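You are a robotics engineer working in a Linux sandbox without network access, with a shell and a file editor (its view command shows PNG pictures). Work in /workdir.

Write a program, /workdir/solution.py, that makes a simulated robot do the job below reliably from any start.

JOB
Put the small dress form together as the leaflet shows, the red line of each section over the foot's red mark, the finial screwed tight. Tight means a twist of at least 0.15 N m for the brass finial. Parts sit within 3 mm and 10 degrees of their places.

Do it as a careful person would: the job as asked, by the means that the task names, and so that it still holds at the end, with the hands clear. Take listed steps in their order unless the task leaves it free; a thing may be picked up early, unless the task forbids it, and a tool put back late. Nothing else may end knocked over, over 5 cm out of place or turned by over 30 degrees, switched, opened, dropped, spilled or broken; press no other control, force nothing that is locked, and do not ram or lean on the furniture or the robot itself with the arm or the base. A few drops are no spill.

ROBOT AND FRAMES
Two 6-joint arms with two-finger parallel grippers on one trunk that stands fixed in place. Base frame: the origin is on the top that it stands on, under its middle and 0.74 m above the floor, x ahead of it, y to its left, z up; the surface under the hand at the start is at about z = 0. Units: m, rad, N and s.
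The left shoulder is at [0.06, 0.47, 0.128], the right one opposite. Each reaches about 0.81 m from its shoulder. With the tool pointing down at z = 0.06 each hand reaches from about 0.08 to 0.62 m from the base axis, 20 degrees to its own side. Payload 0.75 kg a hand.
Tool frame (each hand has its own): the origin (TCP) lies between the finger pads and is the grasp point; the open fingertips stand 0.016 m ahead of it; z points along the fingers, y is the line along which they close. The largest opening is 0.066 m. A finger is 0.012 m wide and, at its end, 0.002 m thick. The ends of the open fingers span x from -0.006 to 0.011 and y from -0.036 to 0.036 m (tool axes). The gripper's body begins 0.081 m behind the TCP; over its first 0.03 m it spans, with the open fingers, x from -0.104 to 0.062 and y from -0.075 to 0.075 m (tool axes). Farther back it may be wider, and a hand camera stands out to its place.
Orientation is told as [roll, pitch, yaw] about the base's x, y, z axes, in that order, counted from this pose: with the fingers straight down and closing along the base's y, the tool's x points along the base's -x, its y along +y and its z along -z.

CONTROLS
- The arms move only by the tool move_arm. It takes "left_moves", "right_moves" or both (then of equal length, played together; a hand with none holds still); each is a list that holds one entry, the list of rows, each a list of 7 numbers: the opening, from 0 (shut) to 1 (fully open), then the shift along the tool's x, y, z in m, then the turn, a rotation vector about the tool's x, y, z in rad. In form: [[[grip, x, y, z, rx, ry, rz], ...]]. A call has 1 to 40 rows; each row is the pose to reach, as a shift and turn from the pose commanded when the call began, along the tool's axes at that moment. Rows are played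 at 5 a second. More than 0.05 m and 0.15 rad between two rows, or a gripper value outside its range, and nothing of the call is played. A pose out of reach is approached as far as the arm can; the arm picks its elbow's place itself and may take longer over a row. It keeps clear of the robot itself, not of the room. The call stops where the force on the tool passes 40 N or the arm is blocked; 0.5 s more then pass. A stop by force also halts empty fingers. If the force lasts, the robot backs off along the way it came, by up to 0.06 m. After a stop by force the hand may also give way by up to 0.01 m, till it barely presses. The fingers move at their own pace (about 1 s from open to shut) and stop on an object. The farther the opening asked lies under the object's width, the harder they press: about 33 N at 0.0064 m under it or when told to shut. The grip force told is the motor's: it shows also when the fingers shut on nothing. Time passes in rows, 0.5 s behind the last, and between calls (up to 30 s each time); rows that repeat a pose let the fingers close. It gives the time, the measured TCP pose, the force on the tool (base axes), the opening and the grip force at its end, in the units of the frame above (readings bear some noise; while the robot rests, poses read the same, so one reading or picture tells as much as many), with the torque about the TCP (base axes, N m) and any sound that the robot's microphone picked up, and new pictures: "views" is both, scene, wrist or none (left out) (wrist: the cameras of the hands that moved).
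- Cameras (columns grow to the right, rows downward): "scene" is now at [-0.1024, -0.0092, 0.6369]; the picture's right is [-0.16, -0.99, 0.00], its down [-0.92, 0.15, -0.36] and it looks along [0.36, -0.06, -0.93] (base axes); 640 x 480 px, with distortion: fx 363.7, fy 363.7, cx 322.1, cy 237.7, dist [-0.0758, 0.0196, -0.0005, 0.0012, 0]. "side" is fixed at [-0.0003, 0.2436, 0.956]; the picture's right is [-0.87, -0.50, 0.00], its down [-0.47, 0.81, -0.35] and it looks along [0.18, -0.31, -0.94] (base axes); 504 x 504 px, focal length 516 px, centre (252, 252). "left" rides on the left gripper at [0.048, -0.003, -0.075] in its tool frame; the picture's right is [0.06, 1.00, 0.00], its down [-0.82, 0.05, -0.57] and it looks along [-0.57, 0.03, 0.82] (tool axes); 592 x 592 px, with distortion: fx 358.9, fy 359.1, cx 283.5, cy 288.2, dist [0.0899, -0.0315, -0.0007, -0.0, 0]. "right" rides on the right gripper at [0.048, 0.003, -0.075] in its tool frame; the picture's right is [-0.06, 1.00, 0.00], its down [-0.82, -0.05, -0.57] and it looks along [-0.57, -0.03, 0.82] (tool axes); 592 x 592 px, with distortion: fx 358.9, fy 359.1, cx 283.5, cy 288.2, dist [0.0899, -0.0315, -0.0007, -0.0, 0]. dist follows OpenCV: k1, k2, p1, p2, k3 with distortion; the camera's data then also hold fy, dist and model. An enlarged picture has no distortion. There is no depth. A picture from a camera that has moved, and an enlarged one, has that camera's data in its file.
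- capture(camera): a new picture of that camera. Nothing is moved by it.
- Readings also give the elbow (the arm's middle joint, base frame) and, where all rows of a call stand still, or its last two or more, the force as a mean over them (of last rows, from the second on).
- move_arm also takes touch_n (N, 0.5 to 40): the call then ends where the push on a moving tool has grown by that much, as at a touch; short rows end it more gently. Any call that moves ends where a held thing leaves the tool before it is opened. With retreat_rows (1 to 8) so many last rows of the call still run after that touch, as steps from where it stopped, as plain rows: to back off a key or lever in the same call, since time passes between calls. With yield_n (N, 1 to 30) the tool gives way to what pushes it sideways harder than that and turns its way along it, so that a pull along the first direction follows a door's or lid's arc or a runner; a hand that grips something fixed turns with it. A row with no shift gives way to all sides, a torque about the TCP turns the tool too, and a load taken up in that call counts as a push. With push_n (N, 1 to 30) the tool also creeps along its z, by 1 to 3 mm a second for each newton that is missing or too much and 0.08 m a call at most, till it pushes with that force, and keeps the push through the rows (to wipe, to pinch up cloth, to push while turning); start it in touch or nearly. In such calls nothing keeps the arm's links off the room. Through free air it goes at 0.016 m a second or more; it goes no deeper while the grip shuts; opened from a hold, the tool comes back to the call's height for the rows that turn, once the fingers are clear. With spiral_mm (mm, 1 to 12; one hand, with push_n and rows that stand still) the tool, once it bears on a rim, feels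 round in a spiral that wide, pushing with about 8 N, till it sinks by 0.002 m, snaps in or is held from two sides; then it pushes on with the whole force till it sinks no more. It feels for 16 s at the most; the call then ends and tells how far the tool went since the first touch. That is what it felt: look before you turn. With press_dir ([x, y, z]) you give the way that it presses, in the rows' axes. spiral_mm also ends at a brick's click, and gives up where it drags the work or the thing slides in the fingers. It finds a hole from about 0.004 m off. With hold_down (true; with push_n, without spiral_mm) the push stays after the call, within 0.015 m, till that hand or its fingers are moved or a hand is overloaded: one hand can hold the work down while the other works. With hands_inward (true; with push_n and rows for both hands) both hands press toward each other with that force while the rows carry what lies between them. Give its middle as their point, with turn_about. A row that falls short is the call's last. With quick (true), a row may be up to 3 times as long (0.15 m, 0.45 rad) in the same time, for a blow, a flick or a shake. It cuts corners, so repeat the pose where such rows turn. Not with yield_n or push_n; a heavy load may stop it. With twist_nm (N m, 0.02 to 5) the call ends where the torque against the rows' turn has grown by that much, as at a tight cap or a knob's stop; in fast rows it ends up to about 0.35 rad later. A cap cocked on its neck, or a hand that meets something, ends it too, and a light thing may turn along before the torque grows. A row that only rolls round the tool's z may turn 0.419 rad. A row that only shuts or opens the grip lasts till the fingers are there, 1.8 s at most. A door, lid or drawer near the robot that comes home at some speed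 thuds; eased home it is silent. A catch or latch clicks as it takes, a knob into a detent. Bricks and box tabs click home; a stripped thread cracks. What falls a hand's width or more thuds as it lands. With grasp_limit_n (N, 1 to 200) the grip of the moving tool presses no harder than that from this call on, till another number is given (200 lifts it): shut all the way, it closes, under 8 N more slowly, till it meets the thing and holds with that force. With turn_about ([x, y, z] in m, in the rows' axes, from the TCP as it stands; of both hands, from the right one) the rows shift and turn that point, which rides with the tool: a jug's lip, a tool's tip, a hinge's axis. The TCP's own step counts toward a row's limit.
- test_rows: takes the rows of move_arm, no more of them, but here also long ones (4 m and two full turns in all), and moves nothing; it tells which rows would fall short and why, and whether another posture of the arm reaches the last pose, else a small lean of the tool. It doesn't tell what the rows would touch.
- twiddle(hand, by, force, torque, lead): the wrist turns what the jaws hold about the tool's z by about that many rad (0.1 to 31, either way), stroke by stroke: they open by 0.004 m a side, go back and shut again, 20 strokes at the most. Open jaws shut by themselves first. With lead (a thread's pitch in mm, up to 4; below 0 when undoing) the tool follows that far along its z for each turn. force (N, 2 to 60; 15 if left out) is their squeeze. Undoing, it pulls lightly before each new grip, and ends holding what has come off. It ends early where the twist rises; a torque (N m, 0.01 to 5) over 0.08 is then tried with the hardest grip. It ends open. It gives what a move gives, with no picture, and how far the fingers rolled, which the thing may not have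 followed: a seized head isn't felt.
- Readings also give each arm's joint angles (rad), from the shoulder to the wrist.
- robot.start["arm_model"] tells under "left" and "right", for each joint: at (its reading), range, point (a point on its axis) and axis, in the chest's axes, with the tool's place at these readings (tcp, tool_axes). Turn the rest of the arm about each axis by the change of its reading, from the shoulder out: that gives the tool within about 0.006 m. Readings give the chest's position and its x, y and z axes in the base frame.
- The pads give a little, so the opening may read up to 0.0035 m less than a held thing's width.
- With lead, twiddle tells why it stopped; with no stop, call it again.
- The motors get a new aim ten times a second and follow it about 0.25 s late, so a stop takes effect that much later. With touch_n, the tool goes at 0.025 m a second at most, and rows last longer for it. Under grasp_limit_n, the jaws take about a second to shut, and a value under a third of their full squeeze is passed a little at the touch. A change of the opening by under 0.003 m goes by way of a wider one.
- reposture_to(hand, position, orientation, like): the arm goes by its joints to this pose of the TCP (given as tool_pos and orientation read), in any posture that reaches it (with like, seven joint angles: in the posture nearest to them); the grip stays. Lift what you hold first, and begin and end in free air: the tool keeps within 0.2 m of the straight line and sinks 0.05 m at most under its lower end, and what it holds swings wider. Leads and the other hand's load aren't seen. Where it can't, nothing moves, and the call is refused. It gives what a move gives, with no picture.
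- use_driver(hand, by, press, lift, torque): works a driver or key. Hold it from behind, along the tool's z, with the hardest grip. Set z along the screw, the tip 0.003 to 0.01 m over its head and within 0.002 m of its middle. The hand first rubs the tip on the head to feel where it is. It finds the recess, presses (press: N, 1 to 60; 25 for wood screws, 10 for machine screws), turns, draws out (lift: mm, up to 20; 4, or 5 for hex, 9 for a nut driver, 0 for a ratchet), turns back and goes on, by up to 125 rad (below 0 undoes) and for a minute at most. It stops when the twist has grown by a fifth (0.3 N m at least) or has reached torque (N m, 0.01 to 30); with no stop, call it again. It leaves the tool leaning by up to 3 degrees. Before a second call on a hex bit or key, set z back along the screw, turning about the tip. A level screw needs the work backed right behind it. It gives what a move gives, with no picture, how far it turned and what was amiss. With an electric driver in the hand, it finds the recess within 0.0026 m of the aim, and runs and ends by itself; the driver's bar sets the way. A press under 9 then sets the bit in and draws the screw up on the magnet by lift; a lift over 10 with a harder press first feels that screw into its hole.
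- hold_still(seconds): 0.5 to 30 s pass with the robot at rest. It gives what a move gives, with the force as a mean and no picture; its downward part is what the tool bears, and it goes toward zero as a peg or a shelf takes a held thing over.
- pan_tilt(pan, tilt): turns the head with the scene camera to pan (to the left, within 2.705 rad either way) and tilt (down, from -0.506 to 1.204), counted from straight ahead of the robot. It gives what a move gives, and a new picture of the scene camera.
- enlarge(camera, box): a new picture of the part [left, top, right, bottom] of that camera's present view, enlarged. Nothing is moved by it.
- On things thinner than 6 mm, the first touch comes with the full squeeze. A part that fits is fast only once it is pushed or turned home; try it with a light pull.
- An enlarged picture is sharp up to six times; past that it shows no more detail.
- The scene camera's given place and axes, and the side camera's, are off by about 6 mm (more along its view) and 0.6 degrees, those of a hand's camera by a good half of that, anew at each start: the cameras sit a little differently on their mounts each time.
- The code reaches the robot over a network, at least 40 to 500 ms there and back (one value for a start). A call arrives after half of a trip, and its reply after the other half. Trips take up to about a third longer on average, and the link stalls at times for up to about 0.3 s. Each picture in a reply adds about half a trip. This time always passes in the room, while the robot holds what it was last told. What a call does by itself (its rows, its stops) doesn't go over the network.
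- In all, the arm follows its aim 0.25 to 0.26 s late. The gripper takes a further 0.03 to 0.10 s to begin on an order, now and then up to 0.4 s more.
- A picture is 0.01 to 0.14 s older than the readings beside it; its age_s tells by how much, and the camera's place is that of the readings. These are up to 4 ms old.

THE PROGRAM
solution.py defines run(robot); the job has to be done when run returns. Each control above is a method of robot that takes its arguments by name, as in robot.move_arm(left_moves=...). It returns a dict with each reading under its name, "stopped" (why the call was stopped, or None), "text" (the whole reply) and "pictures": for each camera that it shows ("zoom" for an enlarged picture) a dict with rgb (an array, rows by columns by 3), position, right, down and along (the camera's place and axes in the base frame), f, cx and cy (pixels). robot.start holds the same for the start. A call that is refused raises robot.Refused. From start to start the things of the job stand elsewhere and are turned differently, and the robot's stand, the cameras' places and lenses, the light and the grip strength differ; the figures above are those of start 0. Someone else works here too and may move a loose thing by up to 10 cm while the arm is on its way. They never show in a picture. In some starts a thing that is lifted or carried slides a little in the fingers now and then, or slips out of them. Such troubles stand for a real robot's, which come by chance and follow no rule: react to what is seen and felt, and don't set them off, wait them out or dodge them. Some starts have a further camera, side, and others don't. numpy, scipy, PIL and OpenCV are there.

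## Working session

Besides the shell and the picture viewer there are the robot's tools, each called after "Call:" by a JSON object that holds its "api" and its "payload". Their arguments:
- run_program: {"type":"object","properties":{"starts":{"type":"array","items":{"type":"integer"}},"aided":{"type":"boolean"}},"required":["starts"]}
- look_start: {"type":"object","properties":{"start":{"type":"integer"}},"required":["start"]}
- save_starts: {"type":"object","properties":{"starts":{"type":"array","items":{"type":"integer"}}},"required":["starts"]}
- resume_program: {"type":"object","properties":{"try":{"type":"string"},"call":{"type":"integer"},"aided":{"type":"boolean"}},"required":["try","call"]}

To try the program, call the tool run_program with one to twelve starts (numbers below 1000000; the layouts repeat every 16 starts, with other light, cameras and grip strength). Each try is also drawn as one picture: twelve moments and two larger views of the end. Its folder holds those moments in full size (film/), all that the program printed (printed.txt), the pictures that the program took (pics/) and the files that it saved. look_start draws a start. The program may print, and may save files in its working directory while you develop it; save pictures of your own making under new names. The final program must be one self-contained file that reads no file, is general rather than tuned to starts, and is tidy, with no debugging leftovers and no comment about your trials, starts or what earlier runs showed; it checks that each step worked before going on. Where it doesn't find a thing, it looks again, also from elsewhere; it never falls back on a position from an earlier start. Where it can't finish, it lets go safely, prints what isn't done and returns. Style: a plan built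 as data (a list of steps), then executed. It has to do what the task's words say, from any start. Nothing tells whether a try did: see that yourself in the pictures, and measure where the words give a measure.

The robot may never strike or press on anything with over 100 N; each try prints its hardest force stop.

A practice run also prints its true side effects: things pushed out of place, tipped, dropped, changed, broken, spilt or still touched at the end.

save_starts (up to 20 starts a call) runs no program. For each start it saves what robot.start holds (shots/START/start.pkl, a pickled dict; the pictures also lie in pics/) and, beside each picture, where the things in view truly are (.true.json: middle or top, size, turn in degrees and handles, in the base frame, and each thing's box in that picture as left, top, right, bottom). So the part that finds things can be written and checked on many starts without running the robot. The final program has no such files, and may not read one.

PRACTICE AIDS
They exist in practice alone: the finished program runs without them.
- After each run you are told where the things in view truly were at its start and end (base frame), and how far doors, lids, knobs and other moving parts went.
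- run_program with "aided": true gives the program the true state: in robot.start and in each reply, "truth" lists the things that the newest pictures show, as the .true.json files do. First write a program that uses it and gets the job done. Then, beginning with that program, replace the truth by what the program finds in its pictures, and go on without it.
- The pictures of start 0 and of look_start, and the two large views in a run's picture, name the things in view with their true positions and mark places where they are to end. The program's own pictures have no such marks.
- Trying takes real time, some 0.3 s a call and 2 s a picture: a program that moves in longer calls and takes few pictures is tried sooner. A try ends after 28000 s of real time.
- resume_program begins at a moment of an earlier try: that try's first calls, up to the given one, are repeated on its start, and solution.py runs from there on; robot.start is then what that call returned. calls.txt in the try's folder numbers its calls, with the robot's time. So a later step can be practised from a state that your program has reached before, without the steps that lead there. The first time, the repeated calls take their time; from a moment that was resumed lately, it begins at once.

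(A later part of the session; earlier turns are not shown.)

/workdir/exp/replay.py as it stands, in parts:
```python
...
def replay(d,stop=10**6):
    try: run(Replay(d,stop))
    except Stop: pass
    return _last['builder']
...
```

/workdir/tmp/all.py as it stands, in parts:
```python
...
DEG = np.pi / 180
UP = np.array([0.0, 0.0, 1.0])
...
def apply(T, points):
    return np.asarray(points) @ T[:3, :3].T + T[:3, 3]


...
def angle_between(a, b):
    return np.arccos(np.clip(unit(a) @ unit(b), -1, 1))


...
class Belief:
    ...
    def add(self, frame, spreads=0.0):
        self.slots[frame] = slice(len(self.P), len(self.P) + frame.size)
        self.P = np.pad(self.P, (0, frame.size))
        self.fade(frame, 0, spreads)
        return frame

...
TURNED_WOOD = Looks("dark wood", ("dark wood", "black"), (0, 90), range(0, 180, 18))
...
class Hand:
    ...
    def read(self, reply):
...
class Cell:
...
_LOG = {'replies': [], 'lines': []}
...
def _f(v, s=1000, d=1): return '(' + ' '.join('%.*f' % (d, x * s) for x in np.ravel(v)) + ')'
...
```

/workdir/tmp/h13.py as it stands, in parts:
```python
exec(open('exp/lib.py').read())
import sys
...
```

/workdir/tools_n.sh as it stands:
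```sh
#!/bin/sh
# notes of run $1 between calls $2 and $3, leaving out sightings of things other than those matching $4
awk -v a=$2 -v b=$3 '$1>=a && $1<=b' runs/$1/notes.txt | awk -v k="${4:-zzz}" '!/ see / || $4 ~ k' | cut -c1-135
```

View /workdir/tmp/v.png

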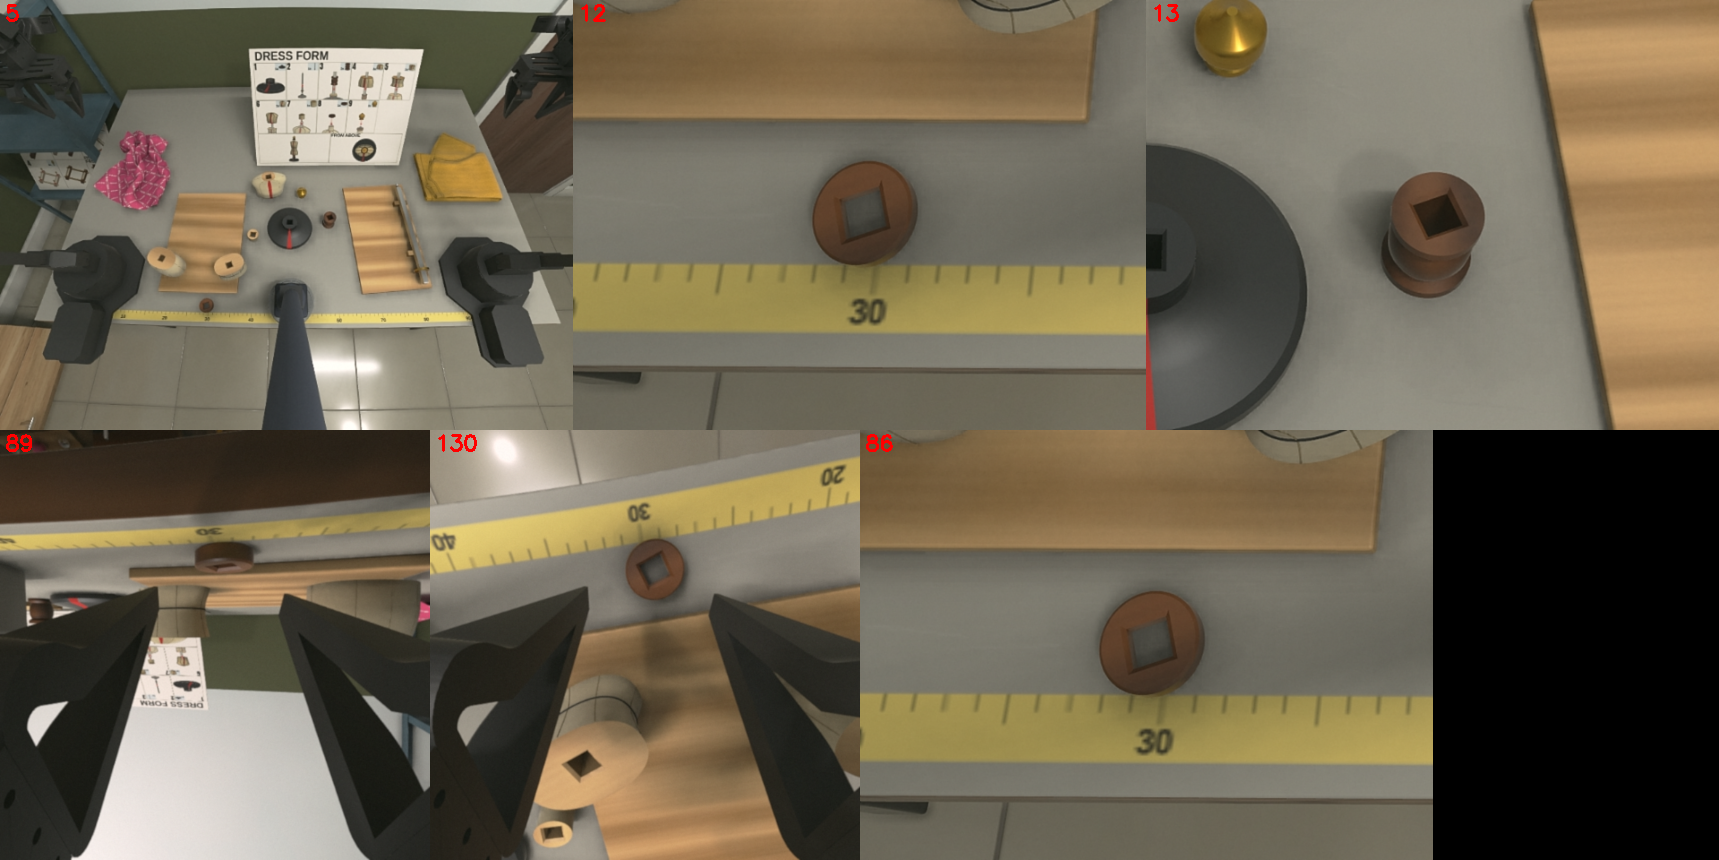

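```bash
cd /workdir; export LC_ALL=C OMP_NUM_THREADS=1; cat exp/replay.py; cat exp/wrap.py | head -150; cat src/e_fit.py
```

```text
# usage: R=replay('runs/xxx',stop=N)  -> runs the present source on the logged replies up to call N; builder in _last['builder']
import sys,glob,json,pickle,os; sys.path.insert(0,'/workdir')
_src=''.join(open(f).read() for f in sorted(glob.glob('/workdir/src/*.py')))
if os.environ.get('OLD'): _src=open(os.environ['OLD']+'/solution.py').read()
else: _src+=(open(os.environ['EXTRA']).read() if os.environ.get('EXTRA') else '')+open('/workdir/exp/wrap.py').read()
open('/workdir/tmp/all.py','w').write(_src); exec(compile(_src,'/workdir/tmp/all.py','exec'))
exec('from tools_m'+open('/workdir/exp/dev.py').read().split('from tools_m')[1])
class Stop(BaseException): pass
class Replay:
    class Refused(Exception): pass
    def __init__(s,d,stop):
        s.d,s.stop,s.n=d,stop,0; s.log=pickle.load(open(d+'/log.pkl','rb')); s.files=sorted(glob.glob(d+'/pics/[0-9]*.png')); s.start=s.fill(s.log['start'],0)
    def fill(s,r,n):
        for c,p in r.get('pictures',{}).items(): f=next(f for f in s.files if f.endswith(c+'.png')); s.files.remove(f); p['rgb']=cv2.imread(f)[:,:,::-1].copy(); s.last=f
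        return r
    def __getattr__(s,name):
        def call(**k):
            if s.n>=min(s.stop,len(s.log['replies'])): raise Stop
            nm,kk,r=s.log['replies'][s.n]; s.n+=1
            if nm!=name or k.keys()!=kk.keys(): print('DIVERGED at',s.n,nm,name); raise Stop
            if 'refused' in r: s.skipped=s.__dict__.get('skipped',0)+1; raise s.Refused(r['refused'])
            return s.fill(r,s.n-s.__dict__.get('skipped',0))
        return call
VIEWS=[]
_spy(View,'__init__',after=lambda c,r,v,*a:(VIEWS.append(v),VIEWS.__delitem__(slice(0,-4))))
def replay(d,stop=10**6):
    try: run(Replay(d,stop))
    except Stop: pass
    return _last['builder']
def overlay(b,view,s=1):
    c=b.cell; im=None
    for t in c.found(): im=draw(view,[(t.shape,t.T)],c.hiders(view,t),s,im=im)
    return im


# ================================================================ development only
import pickle, time, traceback, sys
_LOG = {'replies': [], 'lines': []}
_T0 = time.time()
_TN={'foot':'iron foot','pole':'square pole','column':'wooden column','hip':'hip section','waist':'waist section','bust':'bust section','neck':'neck piece','plate':'neck plate','finial':'brass finial'}
def note(*a):
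    _LOG['lines'].append('%3d ' % len(_LOG['replies']) + ' '.join(str(x) for x in a))
def _strip(r):
    return {k: ({c: {a: b for a, b in p.items() if a != 'rgb'} for c, p in v.items()} if k == 'pictures' else v) for k, v in r.items()}
def _f(v, s=1000, d=1): return '(' + ' '.join('%.*f' % (d, x * s) for x in np.ravel(v)) + ')'
def _tw(t): return _f(t[:3]) + _f(t[3:], 57.3)
class Recorder:
    def __init__(s, robot):
        s._r, s.start, s.Refused = robot, robot.start, robot.Refused
        _LOG['start'] = _strip(robot.start)
    def __getattr__(s, name):
        def call(**k):
            try: r = getattr(s._r, name)(**k)
            except s.Refused as e:
                _LOG['replies'].append((name, k, {'refused': str(e)})); note(name, 'REFUSED', e); raise
            _LOG['replies'].append((name, k, _strip(r)))
            if r.get('stopped'): note(name, 'STOPPED', r['stopped'])
            if 'sound' in r.get('text', '').lower(): note('SOUND', [l for l in r['text'].split('\n') if 'sound' in l.lower()])
            return r
        return call
def _spy(cls, name, before=None, after=None):
    f = getattr(cls, name)
    def g(*a, **k):
        c = before(*a, **k) if before else None
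        r = f(*a, **k)
        if after: after(c, r, *a, **k)
        return r
    setattr(cls, name, g)
_last = {}
def _fit_after(c, r, *a, **k): _last.setdefault('fits', []).append(r)
_spy(View, 'fit', after=_fit_after)
def _sight_before(cell, view, thing, *a, **k):
    _last['fits'] = []; return inverse(view.camera.T) @ thing.T, cell.belief.doubt(thing, view.camera, thing.shape.middle)
def _sight_after(c, r, cell, view, thing, *a, **k):
    if _last['fits']:
        b = max(_last['fits'], key=lambda s: s.share); M = pose(None, thing.shape.middle)
        note('   see', 'scene' if view.camera is cell.scene else 'hand', thing.name, r, '%.2f n%d d%.1f' % (b.share, b.count, c[1] * 1000) + (' first %.2f' % _last['fits'][0].share if len(_last['fits']) > 1 else ''), _tw(twist_between(view.camera.T @ c[0] @ M, (thing.T if r else b.T) @ M)))
_spy(Cell, 'sight', _sight_before, _sight_after)
_spy(Cell, 'find', after=lambda c, r, cell, view, t: note('  find', t.name, t.found, _f(t.middle, d=0), 'tilt %.0f' % (angle_between(t.T[:3, 2], UP) / DEG)))
_spy(Cell, 'best_option', after=lambda c, r, cell, view, t: note('   cand', t.name, '%.2f' % r[0]))
def _follow_after(c, r, hand, lines, *a, **k):
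    note('  move', hand.side, len(lines), 'to', _f(hand.T[:3, 3], d=0), 'err', _tw(twist_between(hand.shoulder.T @ tool_pose(lines[-1][-1]) @ hand.tool.local, hand.T)), 'F', _f(_LOG['replies'][-1][2][hand.side + '_ft_force'], 1, 0))
_spy(Hand, 'follow', after=_follow_after)
_spy(Hand, 'open_to', after=lambda c, r, hand, w: note('  grip', hand.side, '%.1f -> %.1f' % (w * 1000, hand.width * 1000)))
_spy(Chooser, 'choose', after=lambda c, r, ch, *a, **k: note(' choose NONE') if r[0] is None else note(' choose', ch.thing.name, r[0].hand.side, 'angle %.0f' % (np.degrees(np.arccos(-r[0].grasp[2, 2])) * np.sign(1e-9 - r[0].grasp[2, 0])), _f(r[0].grasp[:3, 3]), 'direct' if r[1] is None else _f(r[1][:3, 3], d=0)))
for _c in (Worker, Builder):
    for _n in list(vars(_c)):
        if callable(vars(_c)[_n]) and _n not in ('__init__', 'travel', 'viewpoints', 'goals', 'seats', 'nearest_goal', 'height_on', 'pin_on', 'stack', 'loosen_stand', 'seated', 'view_from', 'withdraw', 'confirm_front', 'check_hold', 'locate', 'awkwardness', 'red_line_errors', 'over_finial', 'shifts', 'choose_move', 'inspect', 'between_fingers') and not isinstance(vars(_c)[_n], (staticmethod, type)):
            _spy(_c, _n, before=lambda self, *a, _n=_n, **k: (_last.update(builder=self), note(_n.upper(), *[getattr(x, 'name', getattr(x, 'side', getattr(x, 'part', ''))) for x in a], '%.0fs' % (time.time() - _T0))))
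for _s in PLAN: _s.skill = getattr(Builder, _s.skill.__name__)
_spy(Builder, 'height_on', after=lambda c, r, b, j, *a: b.things[j.part].parent is not None and note('  height', j.part, _tw(twist_between(b.nearest_goal(j), b.things[j.part].T))))
_spy(Pushing, 'choose', after=lambda c, r, *a: note('  push', r[0].side, _f(r[1][:3, 3]), _f(r[1][:3, 2], 1), _f(r[2])))
_spy(Hand, 'roll_to', after=lambda c, r, h, *a, **k: note('  roll', r, k.get('twist_nm', ''), 'q5 %.2f' % h.linkage.read[5], _f(h.T[:3, 3]), 'T', _LOG['replies'][-1][2][h.side + '_torque'][2], 'F', _f(_LOG['replies'][-1][2][h.side + '_ft_force'], 1, 0), 'w%.1f' % (h.width * 1000)))
_spy(Cell, 'check_front', after=lambda c, r, cell, v, t, h: t.front < 40 and note('   front', t.name, '%.0f' % t.front))
_spy(Builder, 'red_line_errors', after=lambda c, r, b: note('  red lines', _f(r, 57.3)))
_spy(Builder, 'awkwardness', after=lambda c, r, b, j, s=None: s is None and note('  awkward', j.part, '%.2f' % r))
_spy(Cell, 'learn_cast', after=lambda c, r, cell, v: note('   cast', _f(v.camera.cast, 1, 2)))
_spy(Hand, 'feel_slide', after=lambda c, r, h: r and note('  slid', '%.0f' % (r * 1000)))
_spy(Worker, 'carry_through', before=lambda b, h, m, r: note('  MOVE', type(m).__name__, h.side, 'heading %.0f' % (heading(m.way) / DEG), 'turn %.0f' % (getattr(m, 'angle', 0) / DEG), 'tilt %.0f' % (angle_between(m.T[:3, 2], UP) / DEG), r))
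_init = Trouble.__init__
Trouble.__init__ = lambda self, *a: (note('TROUBLE', *a), _init(self, *a))[1]
_spy(Builder, 'recover', before=lambda b: sys.exc_info()[0] not in (None, Trouble) and note('MISHAP', traceback.format_exc()))
_run = run
def run(robot):
    try: _run(Recorder(robot))
    except Exception as e:
        note(traceback.format_exc()); print('EXC', repr(e)[:300])
        if (type(robot).__name__ == 'Replay'): raise
    finally:
        if not (type(robot).__name__ == 'Replay'):
            open('notes.txt', 'w').write('\n'.join(_LOG['lines']) + '\n'); pickle.dump(_LOG, open('log.pkl', 'wb'))
            print('calls', len(_LOG['replies']), 'real %.0fs' % (time.time() - _T0), 'cpu %.0fs' % time.process_time(), 'troubles', sum('TROUBLE' in l for l in _LOG['lines']))
# ---- snapshots for resume_program
import io, base64, zlib
def _statics():
    d = {('shape', k): v for k, v in SHAPES.items()}
    d.update({('cls', k): v for k, v in globals().items() if isinstance(v, type) and v.__module__ == __name__})
    d.update({('looks', k): v for k, v in LOOKS.items()})
    return d
def snapshot(b):
    ids = {id(v): k for k, v in _statics().items()}; ids[id(b.cell.robot)] = ('robot', '')
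    class P(pickle.Pickler):
        def persistent_id(s, o): return ids.get(id(o))
    lens = b.cell.lens
    if lens: b.cell.lens = dict(lens, rgb=np.zeros(lens['rgb'].shape[:2] + (0,), np.uint8))
    f = io.BytesIO(); P(f).dump(b); b.cell.lens = lens
    return zlib.compress(f.getvalue())
def restore(blob, robot):
    st = _statics(); st['robot', ''] = robot
    class U(pickle.Unpickler):
        def persistent_load(s, k): return st[tuple(k)]
    b = U(io.BytesIO(zlib.decompress(blob))).load(); _last['builder'] = b
    b.__dict__.setdefault('pushed_by', np.zeros(3)); b.__dict__.setdefault('pushed_for', None)
    b.cell.__dict__.setdefault('random', np.random.default_rng(0))
    for h in b.hands: h.__dict__.setdefault('held_width', 0.0)
    for t in b.things.values(): t.__dict__.setdefault('tilts', t.looks.tilts); t.__dict__.setdefault('pushed_from', [])
    for c in [b.cell.scene] + [h.camera for h in b.hands]: c.__class__ = Camera
    return b
_carry = carry_out
def carry_out(builder, step):
    _LOG.setdefault('snaps', {})[PLAN.index(step)] = (len(_LOG['replies']), snapshot(builder))
    return _carry(builder, step)


# ---------------------------------------------------------------- fitting shapes to pictures

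class Camera(Frame):
    """A camera's frame, and the brightness, redness and yellowness in which it shows the bare table."""
    cast = np.float32([4.9, 0, 0.06])


def told_pose(picture):
    u, _, vt = np.linalg.svd(np.array([picture["right"], picture["down"], picture["along"]]).T)
    return pose(u @ vt, picture["position"])


def undistorted(picture):
    rgb = np.ascontiguousarray(picture["rgb"])
    if "dist" not in picture:
        return rgb
    f, cx, cy = picture["f"], picture["cx"] - 0.5, picture["cy"] - 0.5
    lens, pinhole = (np.array([[f, 0, cx], [0, fy, cy], [0, 0, 1]]) for fy in (picture["fy"], f))
    maps = cv2.initUndistortRectifyMap(lens, np.array(picture["dist"]), None, pinhole, rgb.shape[1::-1], cv2.CV_32FC1)
    return cv2.remap(rgb, *maps, cv2.INTER_CUBIC, borderMode=cv2.BORDER_REPLICATE)


def stitched(tiles):
    """One picture from enlarged ones of a camera that stood still."""
    f = tiles[0]["f"]
    ends = np.array([(np.array([[0, 0], t["rgb"].shape[1::-1]]) - [t["cx"], t["cy"]]) * f / t["f"] for t in tiles])
    centre, size = -ends[:, 0].min(0) - 8, (np.ptp(ends, axis=(0, 1)) - 16).astype(int)
    rgb = np.zeros((size[1], size[0], 3), np.uint8)
    for border in (cv2.BORDER_REPLICATE, cv2.BORDER_TRANSPARENT):
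        for tile in tiles:
            scale = f / tile["f"]
            warp = np.c_[np.eye(2) * scale, centre - 0.5 - scale * (np.array([tile["cx"], tile["cy"]]) - 0.5)]
            cv2.warpAffine(np.ascontiguousarray(tile["rgb"]), warp, tuple(size.tolist()), rgb, cv2.INTER_LINEAR, border)
    return dict(tiles[0], rgb=rgb, cx=centre[0], cy=centre[1])


@dataclass
class Sighting:
    """A pose fitted to a picture, the edges' weight and pull on it, and the share of the points that lie on edges."""
    T: np.ndarray
    weight: np.ndarray
    pull: np.ndarray
    share: float
    count: int


class View:
    """A picture and the frame of the camera that took it."""

    def __init__(self, picture, camera):
        self.camera, self.f, self.rgb = camera, picture["f"], undistorted(picture)
        self.centre = np.array([picture["cx"], picture["cy"]]) - 0.5
        self.size = np.array(self.rgb.shape[1::-1])
        r, g, b = np.moveaxis(np.log(cv2.GaussianBlur(self.rgb.astype(np.float32), (0, 0), 0.7) + 25), -1, 0)
        self.tones = np.dstack([(r + g + b) / 3, (r - g) * 1.5, (g - b) * 1.2])
        self.grain = 1.5 * np.median(norm(np.diff(self.tones[::4], axis=1))) + 0.002
        self.maps = {}

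    @property
    def eye(self):
        return self.camera.T[:3, 3]

    def scale(self, X):
        """Pixels to the metre at this point."""
        return self.f / max(apply(inverse(self.camera.T), X)[2], 0.02)

    def project(self, X):
        Y = apply(inverse(self.camera.T), X)
        return self.f * Y[..., :2] / np.maximum(Y[..., 2:], 1e-3) + self.centre

    def ray(self, pixel):
        flat = (np.asarray(pixel) - self.centre) / self.f
        return unit(np.concatenate([flat, np.ones_like(flat[..., :1])], -1) @ self.camera.T[:3, :3].T)

    def at_height(self, pixel, z):
        ray = self.ray(pixel)
        return self.eye + ray * (z - self.eye[2]) / ray[..., 2:]

    def inside(self, pixels, border=3):
        return np.all((pixels > border) & (pixels < self.size - 1 - border), -1)

    def sample(self, image, pixels):
        at = pixels.astype(np.float32).reshape(len(pixels), -1, 2)
        values = cv2.remap(image, at, None, cv2.INTER_LINEAR, borderMode=cv2.BORDER_REPLICATE)
        return values.reshape(pixels.shape[:-1] + image.shape[2:])

    @cached_property
    def raw_shades(self):
        r, g, b = np.moveaxis(np.log(cv2.GaussianBlur(self.rgb.astype(np.float32), (0, 0), 1) + 8), -1, 0)
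        return np.dstack([(r + g + b) / 3, r - g, g - b])

    @cached_property
    def shades(self):
        """Brightness, redness and yellowness relative to those of the picture's grey parts."""
        some, cast = self.raw_shades[::6, ::6].reshape(-1, 3), self.camera.cast
        grey = (norm((some - cast)[:, 1:]) < 0.1) & (some[:, 0] > cast[0] - 0.6)
        return self.raw_shades - (np.median(some[grey], 0) if grey.sum() > 100 else cast)

    def colour(self, pixels, *names):
        """How far, from 0 to 1, the picture shows one of these colours there."""
        shades = self.sample(self.shades, pixels)
        within = [np.minimum(shades - low, high - shades) / [0.15, 0.04, 0.04] for low, high in map(COLOURS.get, names)]
        return np.clip(0.7 + np.min(within, -1), 0, 1).max(0) * self.inside(pixels, 0)

    def trace(self, shape, T, hiders=(), spacing=5):
        """Points and directions, in the shape's frame, of its edges that this picture should show."""
        rows = shape.facing(apply(inverse(T), self.eye))
        X = apply(T, rows[:, 0])
        pixels = self.project(X)
        along = self.project(X + rows[:, 1] @ T[:3, :3].T * MM) - pixels
        shown = np.flatnonzero(self.inside(pixels) & (norm(along) * norm(X - self.eye) > 0.15 * self.f * MM))
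        shown = shown[in_sight(X[shown], self.eye, [(shape, T, -0.12 * MM), *hiders])]
        cells = (pixels[shown] // spacing) @ [3, 30000] + np.arctan2(*along[shown].T) % np.pi // (np.pi / 3)
        return rows[shown[np.unique(cells, return_index=True)[1]], :2]

    def lay(self, T, trace):
        """The traced points in the base frame and in the picture, and their normals in the picture."""
        X = apply(T, trace[:, 0])
        pixels = self.project(X)
        along = unit(self.project(X + trace[:, 1] @ T[:3, :3].T * 1e-4) - pixels)
        return X, pixels, along[:, ::-1] * [1, -1]

    def edges_across(self, pixels, normals, reach):
        """The offsets and the clearness of the edges that cross each normal."""
        steps = np.arange(-reach - 2, reach + 3)
        aside = normals[:, ::-1] * [1, -1]
        places = pixels[:, None] + normals[:, None] * steps[:, None]
        strips = np.array([self.sample(self.tones, places + k * aside[:, None]) for k in (-2, 0, 2)])
        across = norm(np.gradient(strips.mean(0), axis=1))
        lengthwise = norm(strips[2] - strips[0]) / 4
        before, here, after = across[:, :-2], across[:, 1:-1], across[:, 2:]
        peak = (here > before) & (here >= after) & (here > 2 * lengthwise[:, 1:-1]) & self.inside(places[:, 1:-1], 1)
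        offsets = steps[1:-1] + 0.5 * (before - after) / np.minimum(before - 2 * here + after, -1e-9)
        strength = np.maximum(here - self.grain, 0)
        return np.where(peak, offsets, 0), peak * strength / (strength + 2.5 * self.grain)

    def line_maps(self, cell):
        """For eight directions, how clearly an edge of it passes through or beside each cell of the picture."""
        if cell not in self.maps:
            gx, gy = (cv2.Sobel(self.tones, cv2.CV_32F, *k, scale=1 / 8) for k in ((1, 0), (0, 1)))
            double = np.sum(gx * gx - gy * gy, -1) + 2j * np.sum(gx * gy, -1)
            strength = np.maximum(np.sqrt(abs(double)) - 1.5 * self.grain, 0)
            strength, angle = strength / (strength + 3 * self.grain), np.angle(double)
            square = np.ones((cell, cell), np.uint8)
            maps = [cv2.dilate((strength * np.clip(3 * np.cos(angle - k * np.pi / 4) - 1.8, 0, 1)).astype(np.float32),
                               square)[cell // 2::cell, cell // 2::cell] for k in range(8)]
            self.maps[cell] = [np.pad(cv2.GaussianBlur(m, (0, 0), 0.6), 60) for m in maps]
        return self.maps[cell]

    def colour_map(self, cell, names):
        if (cell, names) not in self.maps:
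            pixels = np.dstack(np.meshgrid(*(np.arange(cell // 2, size, cell) for size in self.size)))
            self.maps[cell, names] = np.pad(self.colour(pixels, *names).astype(np.float32), 60)
        return self.maps[cell, names]

    def slide(self, T, trace, reach, coarseness=0.9 * MM, patches=()):
        """The pose, shifted across the view by up to the reach, that lays the most points on edges, and its score.

        Patches of pixels, colours and a weight add to the score where they come to lie on those colours.
        """
        X, pixels, normals = self.lay(T, trace[::len(trace) // 200 + 1])
        middle = X.mean(0)
        cell = int(np.clip(round(self.scale(middle) * coarseness), 2, 6))
        n = int(np.clip(reach * self.scale(middle) / cell, 1, 59))

        def gathered(maps, pixels):
            spots = (np.clip(pixels + 0.5, 0, self.size - 1) // cell).astype(int) + 60
            return sum(m[y - n:y + n + 1, x - n:x + n + 1] for m, (x, y) in zip(maps, spots)) / len(spots)

        kinds = np.round(np.arctan2(normals[:, 1], normals[:, 0]) * 8 / np.pi).astype(int) % 8
        score = gathered([self.line_maps(cell)[k] for k in kinds], pixels)
        for patch, names, weight in patches:
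            score += weight * gathered(itertools.repeat(self.colour_map(cell, names)), patch)
        gy, gx = np.mgrid[-n:n + 1, -n:n + 1]
        best = np.argmax(score * (1 - 0.1 * (gx ** 2 + gy ** 2) / n ** 2))
        ray = self.ray(self.project(middle) + cell * np.array([gx.flat[best], gy.flat[best]]))
        return shifted(T, self.eye + ray * norm(middle - self.eye) - middle), score.flat[best]

    def edge_terms(self, T, trace, spread):
        """The weight of the twist that would bring the traced points onto their likeliest edges, and its pull."""
        X, pixels, normals = self.lay(T, trace)
        offsets, clearness = self.edges_across(pixels, normals, int(2.5 * spread) + 1)
        likely = clearness * np.exp(-0.5 * (offsets / spread) ** 2)
        misses, trust = offsets[np.arange(len(X)), likely.argmax(1)], likely.max(1) ** 2 / (likely.sum(1) + 0.05)
        R = self.camera.T[:3, :3]
        Y = (X - self.eye) @ R
        slope = np.c_[normals, -np.sum(normals * Y[:, :2], 1) / Y[:, 2]] * self.f / Y[:, 2:] @ R.T
        J = np.c_[slope, np.cross(X - T[:3, 3], slope)]
        noise = 0.4 + 0.15 * spread ** 2 + (0.15 * MM * self.f / Y[:, 2]) ** 2
        weighted = J.T * trust / noise * min(1, 60 / len(X))
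        return weighted @ J, weighted @ misses

    def fit(self, shape, T, prior, covariance, hiders=(), spreads=(8, 5, 3, 2, 1.3, 1.3)):
        """Moves the shape from T till its edges lie on the picture's, held toward a prior pose."""
        for round_, spread in enumerate(spreads):
            if round_ % 2 == 0:
                trace = self.trace(shape, T, hiders)
            if len(trace) < 8:
                return Sighting(T, np.zeros((6, 6)), np.zeros(6), 0.0, 0)
            for _ in range(2):
                weight, pull = self.edge_terms(T, trace, spread)
                step = np.linalg.solve(np.eye(6) + covariance @ weight, covariance @ pull + twist_between(T, prior))
                T, pull = nudged(T, step), pull - weight @ step
        X, pixels, normals = self.lay(T, trace)
        offsets, clearness = self.edges_across(pixels, normals, 3)
        near = abs(offsets) < 0.8 + 0.2 * MM * self.scale(X.mean(0))
        return Sighting(T, weight, pull, float(np.minimum(2 * clearness * near, 1).max(1).mean()), len(trace))


def in_sight(X, eye, hiders):
    """Which points none of the hiders (shape, pose, margin) hides from the eye."""
    clear = np.ones(len(X), bool)
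    for shape, T, margin in hiders:
        local = inverse(T)
        clear[clear] = ~shape.hides(apply(local, X[clear]), apply(local, eye), margin)
    return clear
```

```bash
cd /workdir; export LC_ALL=C OMP_NUM_THREADS=1; grep -h "find \(column\|plate\|neck\|finial\)" -B2 /dev/null; for r in runs/037_* runs/045_*; do echo -n "$(basename $r): "; awk '$1<=17 && /find (column|plate|neck|finial|hip|waist|bust) /{gsub(/[()]/,""); printf "%s z%s t%s | ", $3,$7,$9}' $r/notes.txt; echo; done; for r in runs/037_* runs/045_*; do echo -n "$(basename $r): "; awk '$1<=17 && /cand (column|plate|neck) /{printf "%s %s | ", $3,$4}' $r/notes.txt; echo; done
```

```text
037_start118: bust z43 t0 | hip z30 t1 | waist z20 t1 | column z25 t1 | plate z1 t1 | finial z21 t2 | neck z8 t1 | 
037_start119: bust z33 t1 | hip z29 t0 | waist z28 t1 | column z18 t0 | plate z4 t1 | finial z14 t1 | neck z9 t0 | 
037_start120: bust z46 t0 | hip z28 t0 | waist z33 t1 | column z21 t0 | plate z17 t1 | finial z20 t2 | neck z14 t0 | 
037_start121: bust z49 t1 | hip z39 t1 | waist z34 t11 | column z25 t1 | plate z11 t1 | finial z22 t140 | neck z22 t1 | 
037_start122: bust z41 t0 | hip z32 t0 | waist z27 t10 | column z18 t0 | plate z5 t1 | finial z25 t1 | neck z8 t0 | 
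037_start123: bust z40 t0 | hip z21 t0 | waist z26 t1 | column z22 t18 | plate z11 t0 | finial z9 t2 | neck z6 t1 | 
037_start124: bust z43 t12 | hip z27 t1 | waist z31 t1 | column z24 t1 | plate z6 t3 | finial z13 t2 | neck z16 t1 | 
037_start125: bust z26 t1 | hip z29 t1 | waist z25 t13 | column z10 t1 | plate z4 t1 | finial z10 t2 | neck z13 t1 | 
037_start126: bust z43 t0 | hip z31 t0 | waist z30 t0 | column z18 t0 | plate z9 t18 | finial z25 t1 | neck z11 t0 | 
037_start127: bust z48 t0 | hip z38 t10 | waist z34 t0 | column z24 t0 | plate z20 t1 | finial z20 t2 | neck z17 t0 | 
037_start128: bust z51 t11 | hip z34 t0 | waist z31 t1 | column z37 t0 | plate z16 t0 | finial z27 t1 | neck z20 t0 | 
037_start129: bust z48 t0 | hip z47 t8 | waist z45 t0 | column z35 t0 | plate z22 t1 | finial z2 t2 | neck z35 t0 | 
045_start130: bust z34 t0 | hip z28 t8 | waist z18 t0 | column z19 t0 | plate z2 t1 | finial z15 t1 | neck z22 t1 | 
045_start131: bust z40 t0 | hip z25 t7 | waist z19 t0 | column z21 t1 | plate z13 t0 | finial z22 t1 | neck z5 t0 | 
045_start132: bust z26 t1 | hip z20 t0 | waist z15 t0 | column z16 t0 | plate z-7 t1 | finial z16 t1 | neck z-2 t0 | 
045_start133: bust z33 t88 | hip z32 t1 | waist z26 t1 | column z25 t1 | plate z2 t1 | finial z20 t1 | neck z10 t1 | 
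045_start134: bust z42 t0 | hip z29 t0 | waist z20 t1 | column z23 t0 | plate z2 t1 | finial z19 t1 | neck z7 t1 | 
045_start135: bust z37 t1 | hip z34 t0 | waist z32 t0 | column z-20 t13 | plate z22 t22 | finial z17 t0 | neck z14 t0 | 
045_start136: bust z51 t1 | hip z36 t1 | waist z41 t0 | column z26 t1 | plate z23 t1 | finial z28 t3 | neck z19 t1 | 
045_start137: bust z47 t0 | hip z37 t0 | waist z31 t12 | column z21 t0 | plate z7 t1 | finial z17 t139 | neck z11 t0 | 
045_start138: bust z30 t0 | hip z22 t0 | waist z17 t10 | column z8 t0 | plate z-6 t1 | finial z15 t1 | neck z-2 t0 | 
045_start139: bust z43 t0 | hip z24 t0 | waist z29 t1 | column z27 t18 | plate z13 t0 | finial z18 t1 | neck z12 t1 | 
045_start140: bust z37 t13 | hip z22 t0 | waist z26 t0 | column z21 t0 | plate z3 t2 | finial z10 t1 | neck z13 t1 | 
045_start141: bust z25 t0 | hip z24 t0 | waist z22 t13 | column z11 t0 | plate z-3 t0 | finial z9 t0 | neck z14 t0 | 
037_start118: column 0.82 | plate 0.81 | neck 0.83 | 
037_start119: column 0.81 | plate 0.77 | neck 0.79 | 
037_start120: column 0.81 | plate 0.87 | neck 0.83 | 
037_start121: column 0.77 | plate 0.78 | neck 0.83 | 
037_start122: column 0.78 | plate 0.82 | neck 0.87 | 
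037_start123: column 0.85 | plate 0.86 | neck 0.88 | 
037_start124: column 0.81 | plate 0.85 | neck 0.90 | 
037_start125: column 0.85 | plate 0.81 | neck 0.89 | 
037_start126: column 0.86 | plate 0.79 | neck 0.89 | 
037_start127: column 0.84 | plate 0.71 | neck 0.86 | 
037_start128: column 0.82 | plate 0.80 | neck 0.82 | 
037_start129: column 0.88 | plate 0.84 | neck 0.86 | 
045_start130: column 0.81 | plate 0.85 | neck 0.87 | 
045_start131: column 0.73 | plate 0.88 | neck 0.86 | 
045_start132: column 0.83 | plate 0.86 | neck 0.80 | 
045_start133: column 0.76 | plate 0.86 | neck 0.78 | 
045_start134: column 0.80 | plate 0.81 | neck 0.80 | 
045_start135: column 0.71 | plate 0.82 | neck 0.86 | 
045_start136: column 0.82 | plate 0.78 | neck 0.84 | 
045_start137: column 0.75 | plate 0.77 | neck 0.83 | 
045_start138: column 0.80 | plate 0.74 | neck 0.85 | 
045_start139: column 0.82 | plate 0.82 | neck 0.81 | 
045_start140: column 0.84 | plate 0.80 | neck 0.87 | 
045_start141: column 0.87 | plate 0.82 | neck 0.82 | 
```

```bash
cd /workdir; export LC_ALL=C OMP_NUM_THREADS=1; cat > tmp/s1.py <<'E'
exec(open('exp/lib.py').read())
run=sys.argv[1]
_o=Cell.options
seen=set()
def options(self,view,thing):
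    r=_o(self,view,thing)
    if thing.looks is TURNED_WOOD and (id(view),thing.name) not in seen:
        seen.add((id(view),thing.name))
        print(len(_LOG['replies']),thing.name)
        for s,T,at in sorted(view.maps[thing],key=lambda o:-o[0]):
            if s>0.3: print('    %.2f'%s,_f(at,d=0),'low %.0f'%(apply(T,thing.shape.cloud)[:,2].min()*1000),'tilt %.0f'%(angle_between(T[:3,2],UP)/DEG))
    return r
Cell.options=options
b=replay('runs/'+run,15)
E
python tmp/s1.py 045_start135
```

```text
Traceback (most recent call last):
  File "/workdir/tmp/s1.py", line 14, in <module>
    b=replay('runs/'+run,15)
  File "<string>", line 27, in replay
TypeError: 'str' object is not callable
```

```bash
cd /workdir; export LC_ALL=C OMP_NUM_THREADS=1; sed -i 's/^run=sys.argv\[1\]/RUN=sys.argv[1]/; s/runs\/.+run,15/XX/; s/+run,15/+RUN,15/' tmp/s1.py; python tmp/s1.py 045_start135; ./tools_n.sh 045_start135 14 135 'plate' | grep -i "plate\|column\|TROUB" | head -60
```

```text
 17    see hand plate False 0.24 n55 d2.5 (-7.4 0.4 12.4)(0.7 1.8 -1.1)
 22    see hand plate True 0.54 n57 d2.3 (-2.0 3.0 2.9)(1.1 -0.7 -0.6)
 29    see hand plate True 0.46 n75 d1.9 (-3.6 1.9 5.1)(1.8 0.8 0.5)
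 34    see hand plate False 0.44 n93 d1.2 (-2.0 -0.8 1.7)(0.3 2.6 -0.4)
 36    see hand plate False 0.14 n74 d1.1 (-0.7 0.1 1.0)(-1.3 -0.2 -0.6)
 41    see scene plate True 0.68 n47 d1.0 (-0.0 -0.2 0.1)(-0.3 -0.2 -0.3)
 47    cand column 0.71
 48   find column True (-15 187 -14) tilt 13
 77 FIT column 438s
 79    see scene plate True 0.68 n47 d0.9 (0.0 -0.1 0.1)(-0.4 -0.3 -0.3)
 85    cand column 0.71
 86   find column True (-20 177 -11) tilt 13
 86 FETCH column 457s
 86 BRING_WITHIN_REACH column 457s
 86   awkward column 0.07
 86 STAND_UP column 457s
 86  choose column left angle 56 (-2.9 1.7 21.2) direct
 86 PICK  column  470s
 86 APPROACH  column 470s
 89    cand column 0.12
 89   find column False (-27 161 17) tilt 3
 89 TROUBLE the column isn't where it was
 90 FIT column 516s
 92    see scene plate True 0.70 n47 d0.9 (0.0 -0.1 -0.0)(-0.2 -0.1 -0.2)
 98    cand column 0.74
 99   find column True (-25 169 -10) tilt 13
 99 FETCH column 534s
 99 BRING_WITHIN_REACH column 534s
 99   awkward column 0.07
 99 STAND_UP column 534s
 99  choose column left angle 56 (1.7 2.9 21.2) direct
 99 PICK  column  561s
 99 APPROACH  column 561s
103    cand column 0.06
103   find column False (-30 154 17) tilt 2
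103 TROUBLE the column isn't where it was
105 FIT column 648s
107    see scene plate True 0.74 n46 d0.8 (0.1 -0.1 -0.0)(-0.2 -0.1 -0.1)
113    cand column 0.74
114   find column True (-28 162 -8) tilt 13
114 FETCH column 662s
114 BRING_WITHIN_REACH column 662s
114   awkward column 0.07
114 STAND_UP column 662s
114  choose column left angle 56 (3.3 0.0 21.2) direct
114 PICK  column  677s
114 APPROACH  column 677s
117    cand column 0.36
117   find column False (-33 149 17) tilt 2
117 TROUBLE the column isn't where it was
118 FIT column 700s
120    see scene plate True 0.67 n46 d0.8 (0.1 -0.1 -0.0)(-0.0 0.2 -0.1)
126    cand column 0.70
127   find column True (-31 157 -7) tilt 13
127 FETCH column 717s
127 BRING_WITHIN_REACH column 717s
127   awkward column 0.07
127 STAND_UP column 717s
127  choose column left angle -15 (-0.5 -0.9 22.9) (200 180 8)
127 PICK  column  753s  File "/workdir/tmp/s1.py", line 14
    b=replay('XX)
             ^
SyntaxError: unterminated string literal (detected at line 14)
```

```bash
cd /workdir; export LC_ALL=C OMP_NUM_THREADS=1; sed -i '$d' tmp/s1.py; echo "b=replay('runs/'+RUN,15)" >> tmp/s1.py; python tmp/s1.py 045_start135; ./tools_n.sh 045_start136 15 75 'zzz' | grep -v "move\|cast" | head -50
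```

```text
11 plate
    0.82 (205 -107 27) low 22 tilt 3
    0.82 (205 -107 26) low 21 tilt 3
    0.72 (-11 187 12) low 5 tilt 10
    0.71 (211 -109 15) low 8 tilt 7
    0.71 (-11 187 12) low 5 tilt 10
    0.70 (-11 187 12) low 5 tilt 10
    0.37 (-23 184 22) low 6 tilt 82
11 column
    0.80 (201 -106 20) low 2 tilt 0
    0.78 (201 -106 20) low 2 tilt 0
    0.78 (201 -106 20) low 2 tilt 0
    0.71 (-10 190 3) low -19 tilt 16
    0.70 (-10 190 1) low -21 tilt 16
    0.69 (-9 190 -0) low -22 tilt 16
12 column
    0.66 (-8 194 -11) low -32 tilt 14
    0.54 (-10 189 3) low -18 tilt 16
    0.54 (-10 189 3) low -18 tilt 16
13 plate
    0.58 (209 -109 20) low 10 tilt 20
    0.57 (209 -109 20) low 11 tilt 20
    0.56 (209 -109 19) low 10 tilt 21
 15   find neck True (225 25 19) tilt 1
 15    cand section board 0.84
 15   find section board True (156 164 11) tilt 1
 15    cand pole board 0.86
 15   find pole board True (129 -284 9) tilt 1
 15    cand leaflet 0.97
 15   find leaflet True (419 -104 142) tilt 0
 15 CALIBRATE  200s
 19    front waist 0
 26    front waist 23
 27 CALIBRATE  280s
 39 FIT pole 347s
 39 CHECK_TABLE 347s
 41    front waist 39
 41 FETCH pole 352s
 41 BRING_WITHIN_REACH pole 352s
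 41   awkward pole 0.32
 41 STAND_UP pole 352s
 41  choose NONE
 41 MAKE_ROOM pole  355s
 41 PUSH pole  360s
 41 TROUBLE the pole can't be pushed to a better place
 41 RECOVER 362s
 41 FIT pole 362s
 41 CHECK_TABLE 362s
 43 FETCH pole 373s
 43 BRING_WITHIN_REACH pole 373s
 43   awkward pole 0.32
 43 STAND_UP pole 373s
 43  choose NONE
 43 MAKE_ROOM pole  376s
 43 PUSH pole  383s
 43 TROUBLE the pole can't be pushed to a better place
 43 RECOVER 386s
 43 FIT pole 386s
 43 CHECK_TABLE 386s
 45 FETCH pole 396s
 45 BRING_WITHIN_REACH pole 396s
 45   awkward pole 0.32
 45 STAND_UP pole 397s
 45  choose NONE
 45 MAKE_ROOM pole  398s
 45 PUSH pole  402s
 45 TROUBLE the pole can't be pushed to a better place
 45 RECOVER 406s
 45 FIT pole 406s
 45 CHECK_TABLE 406s
 47 FETCH pole 416s
 47 BRING_WITHIN_REACH pole 416s
 47   awkward pole 0.32
```

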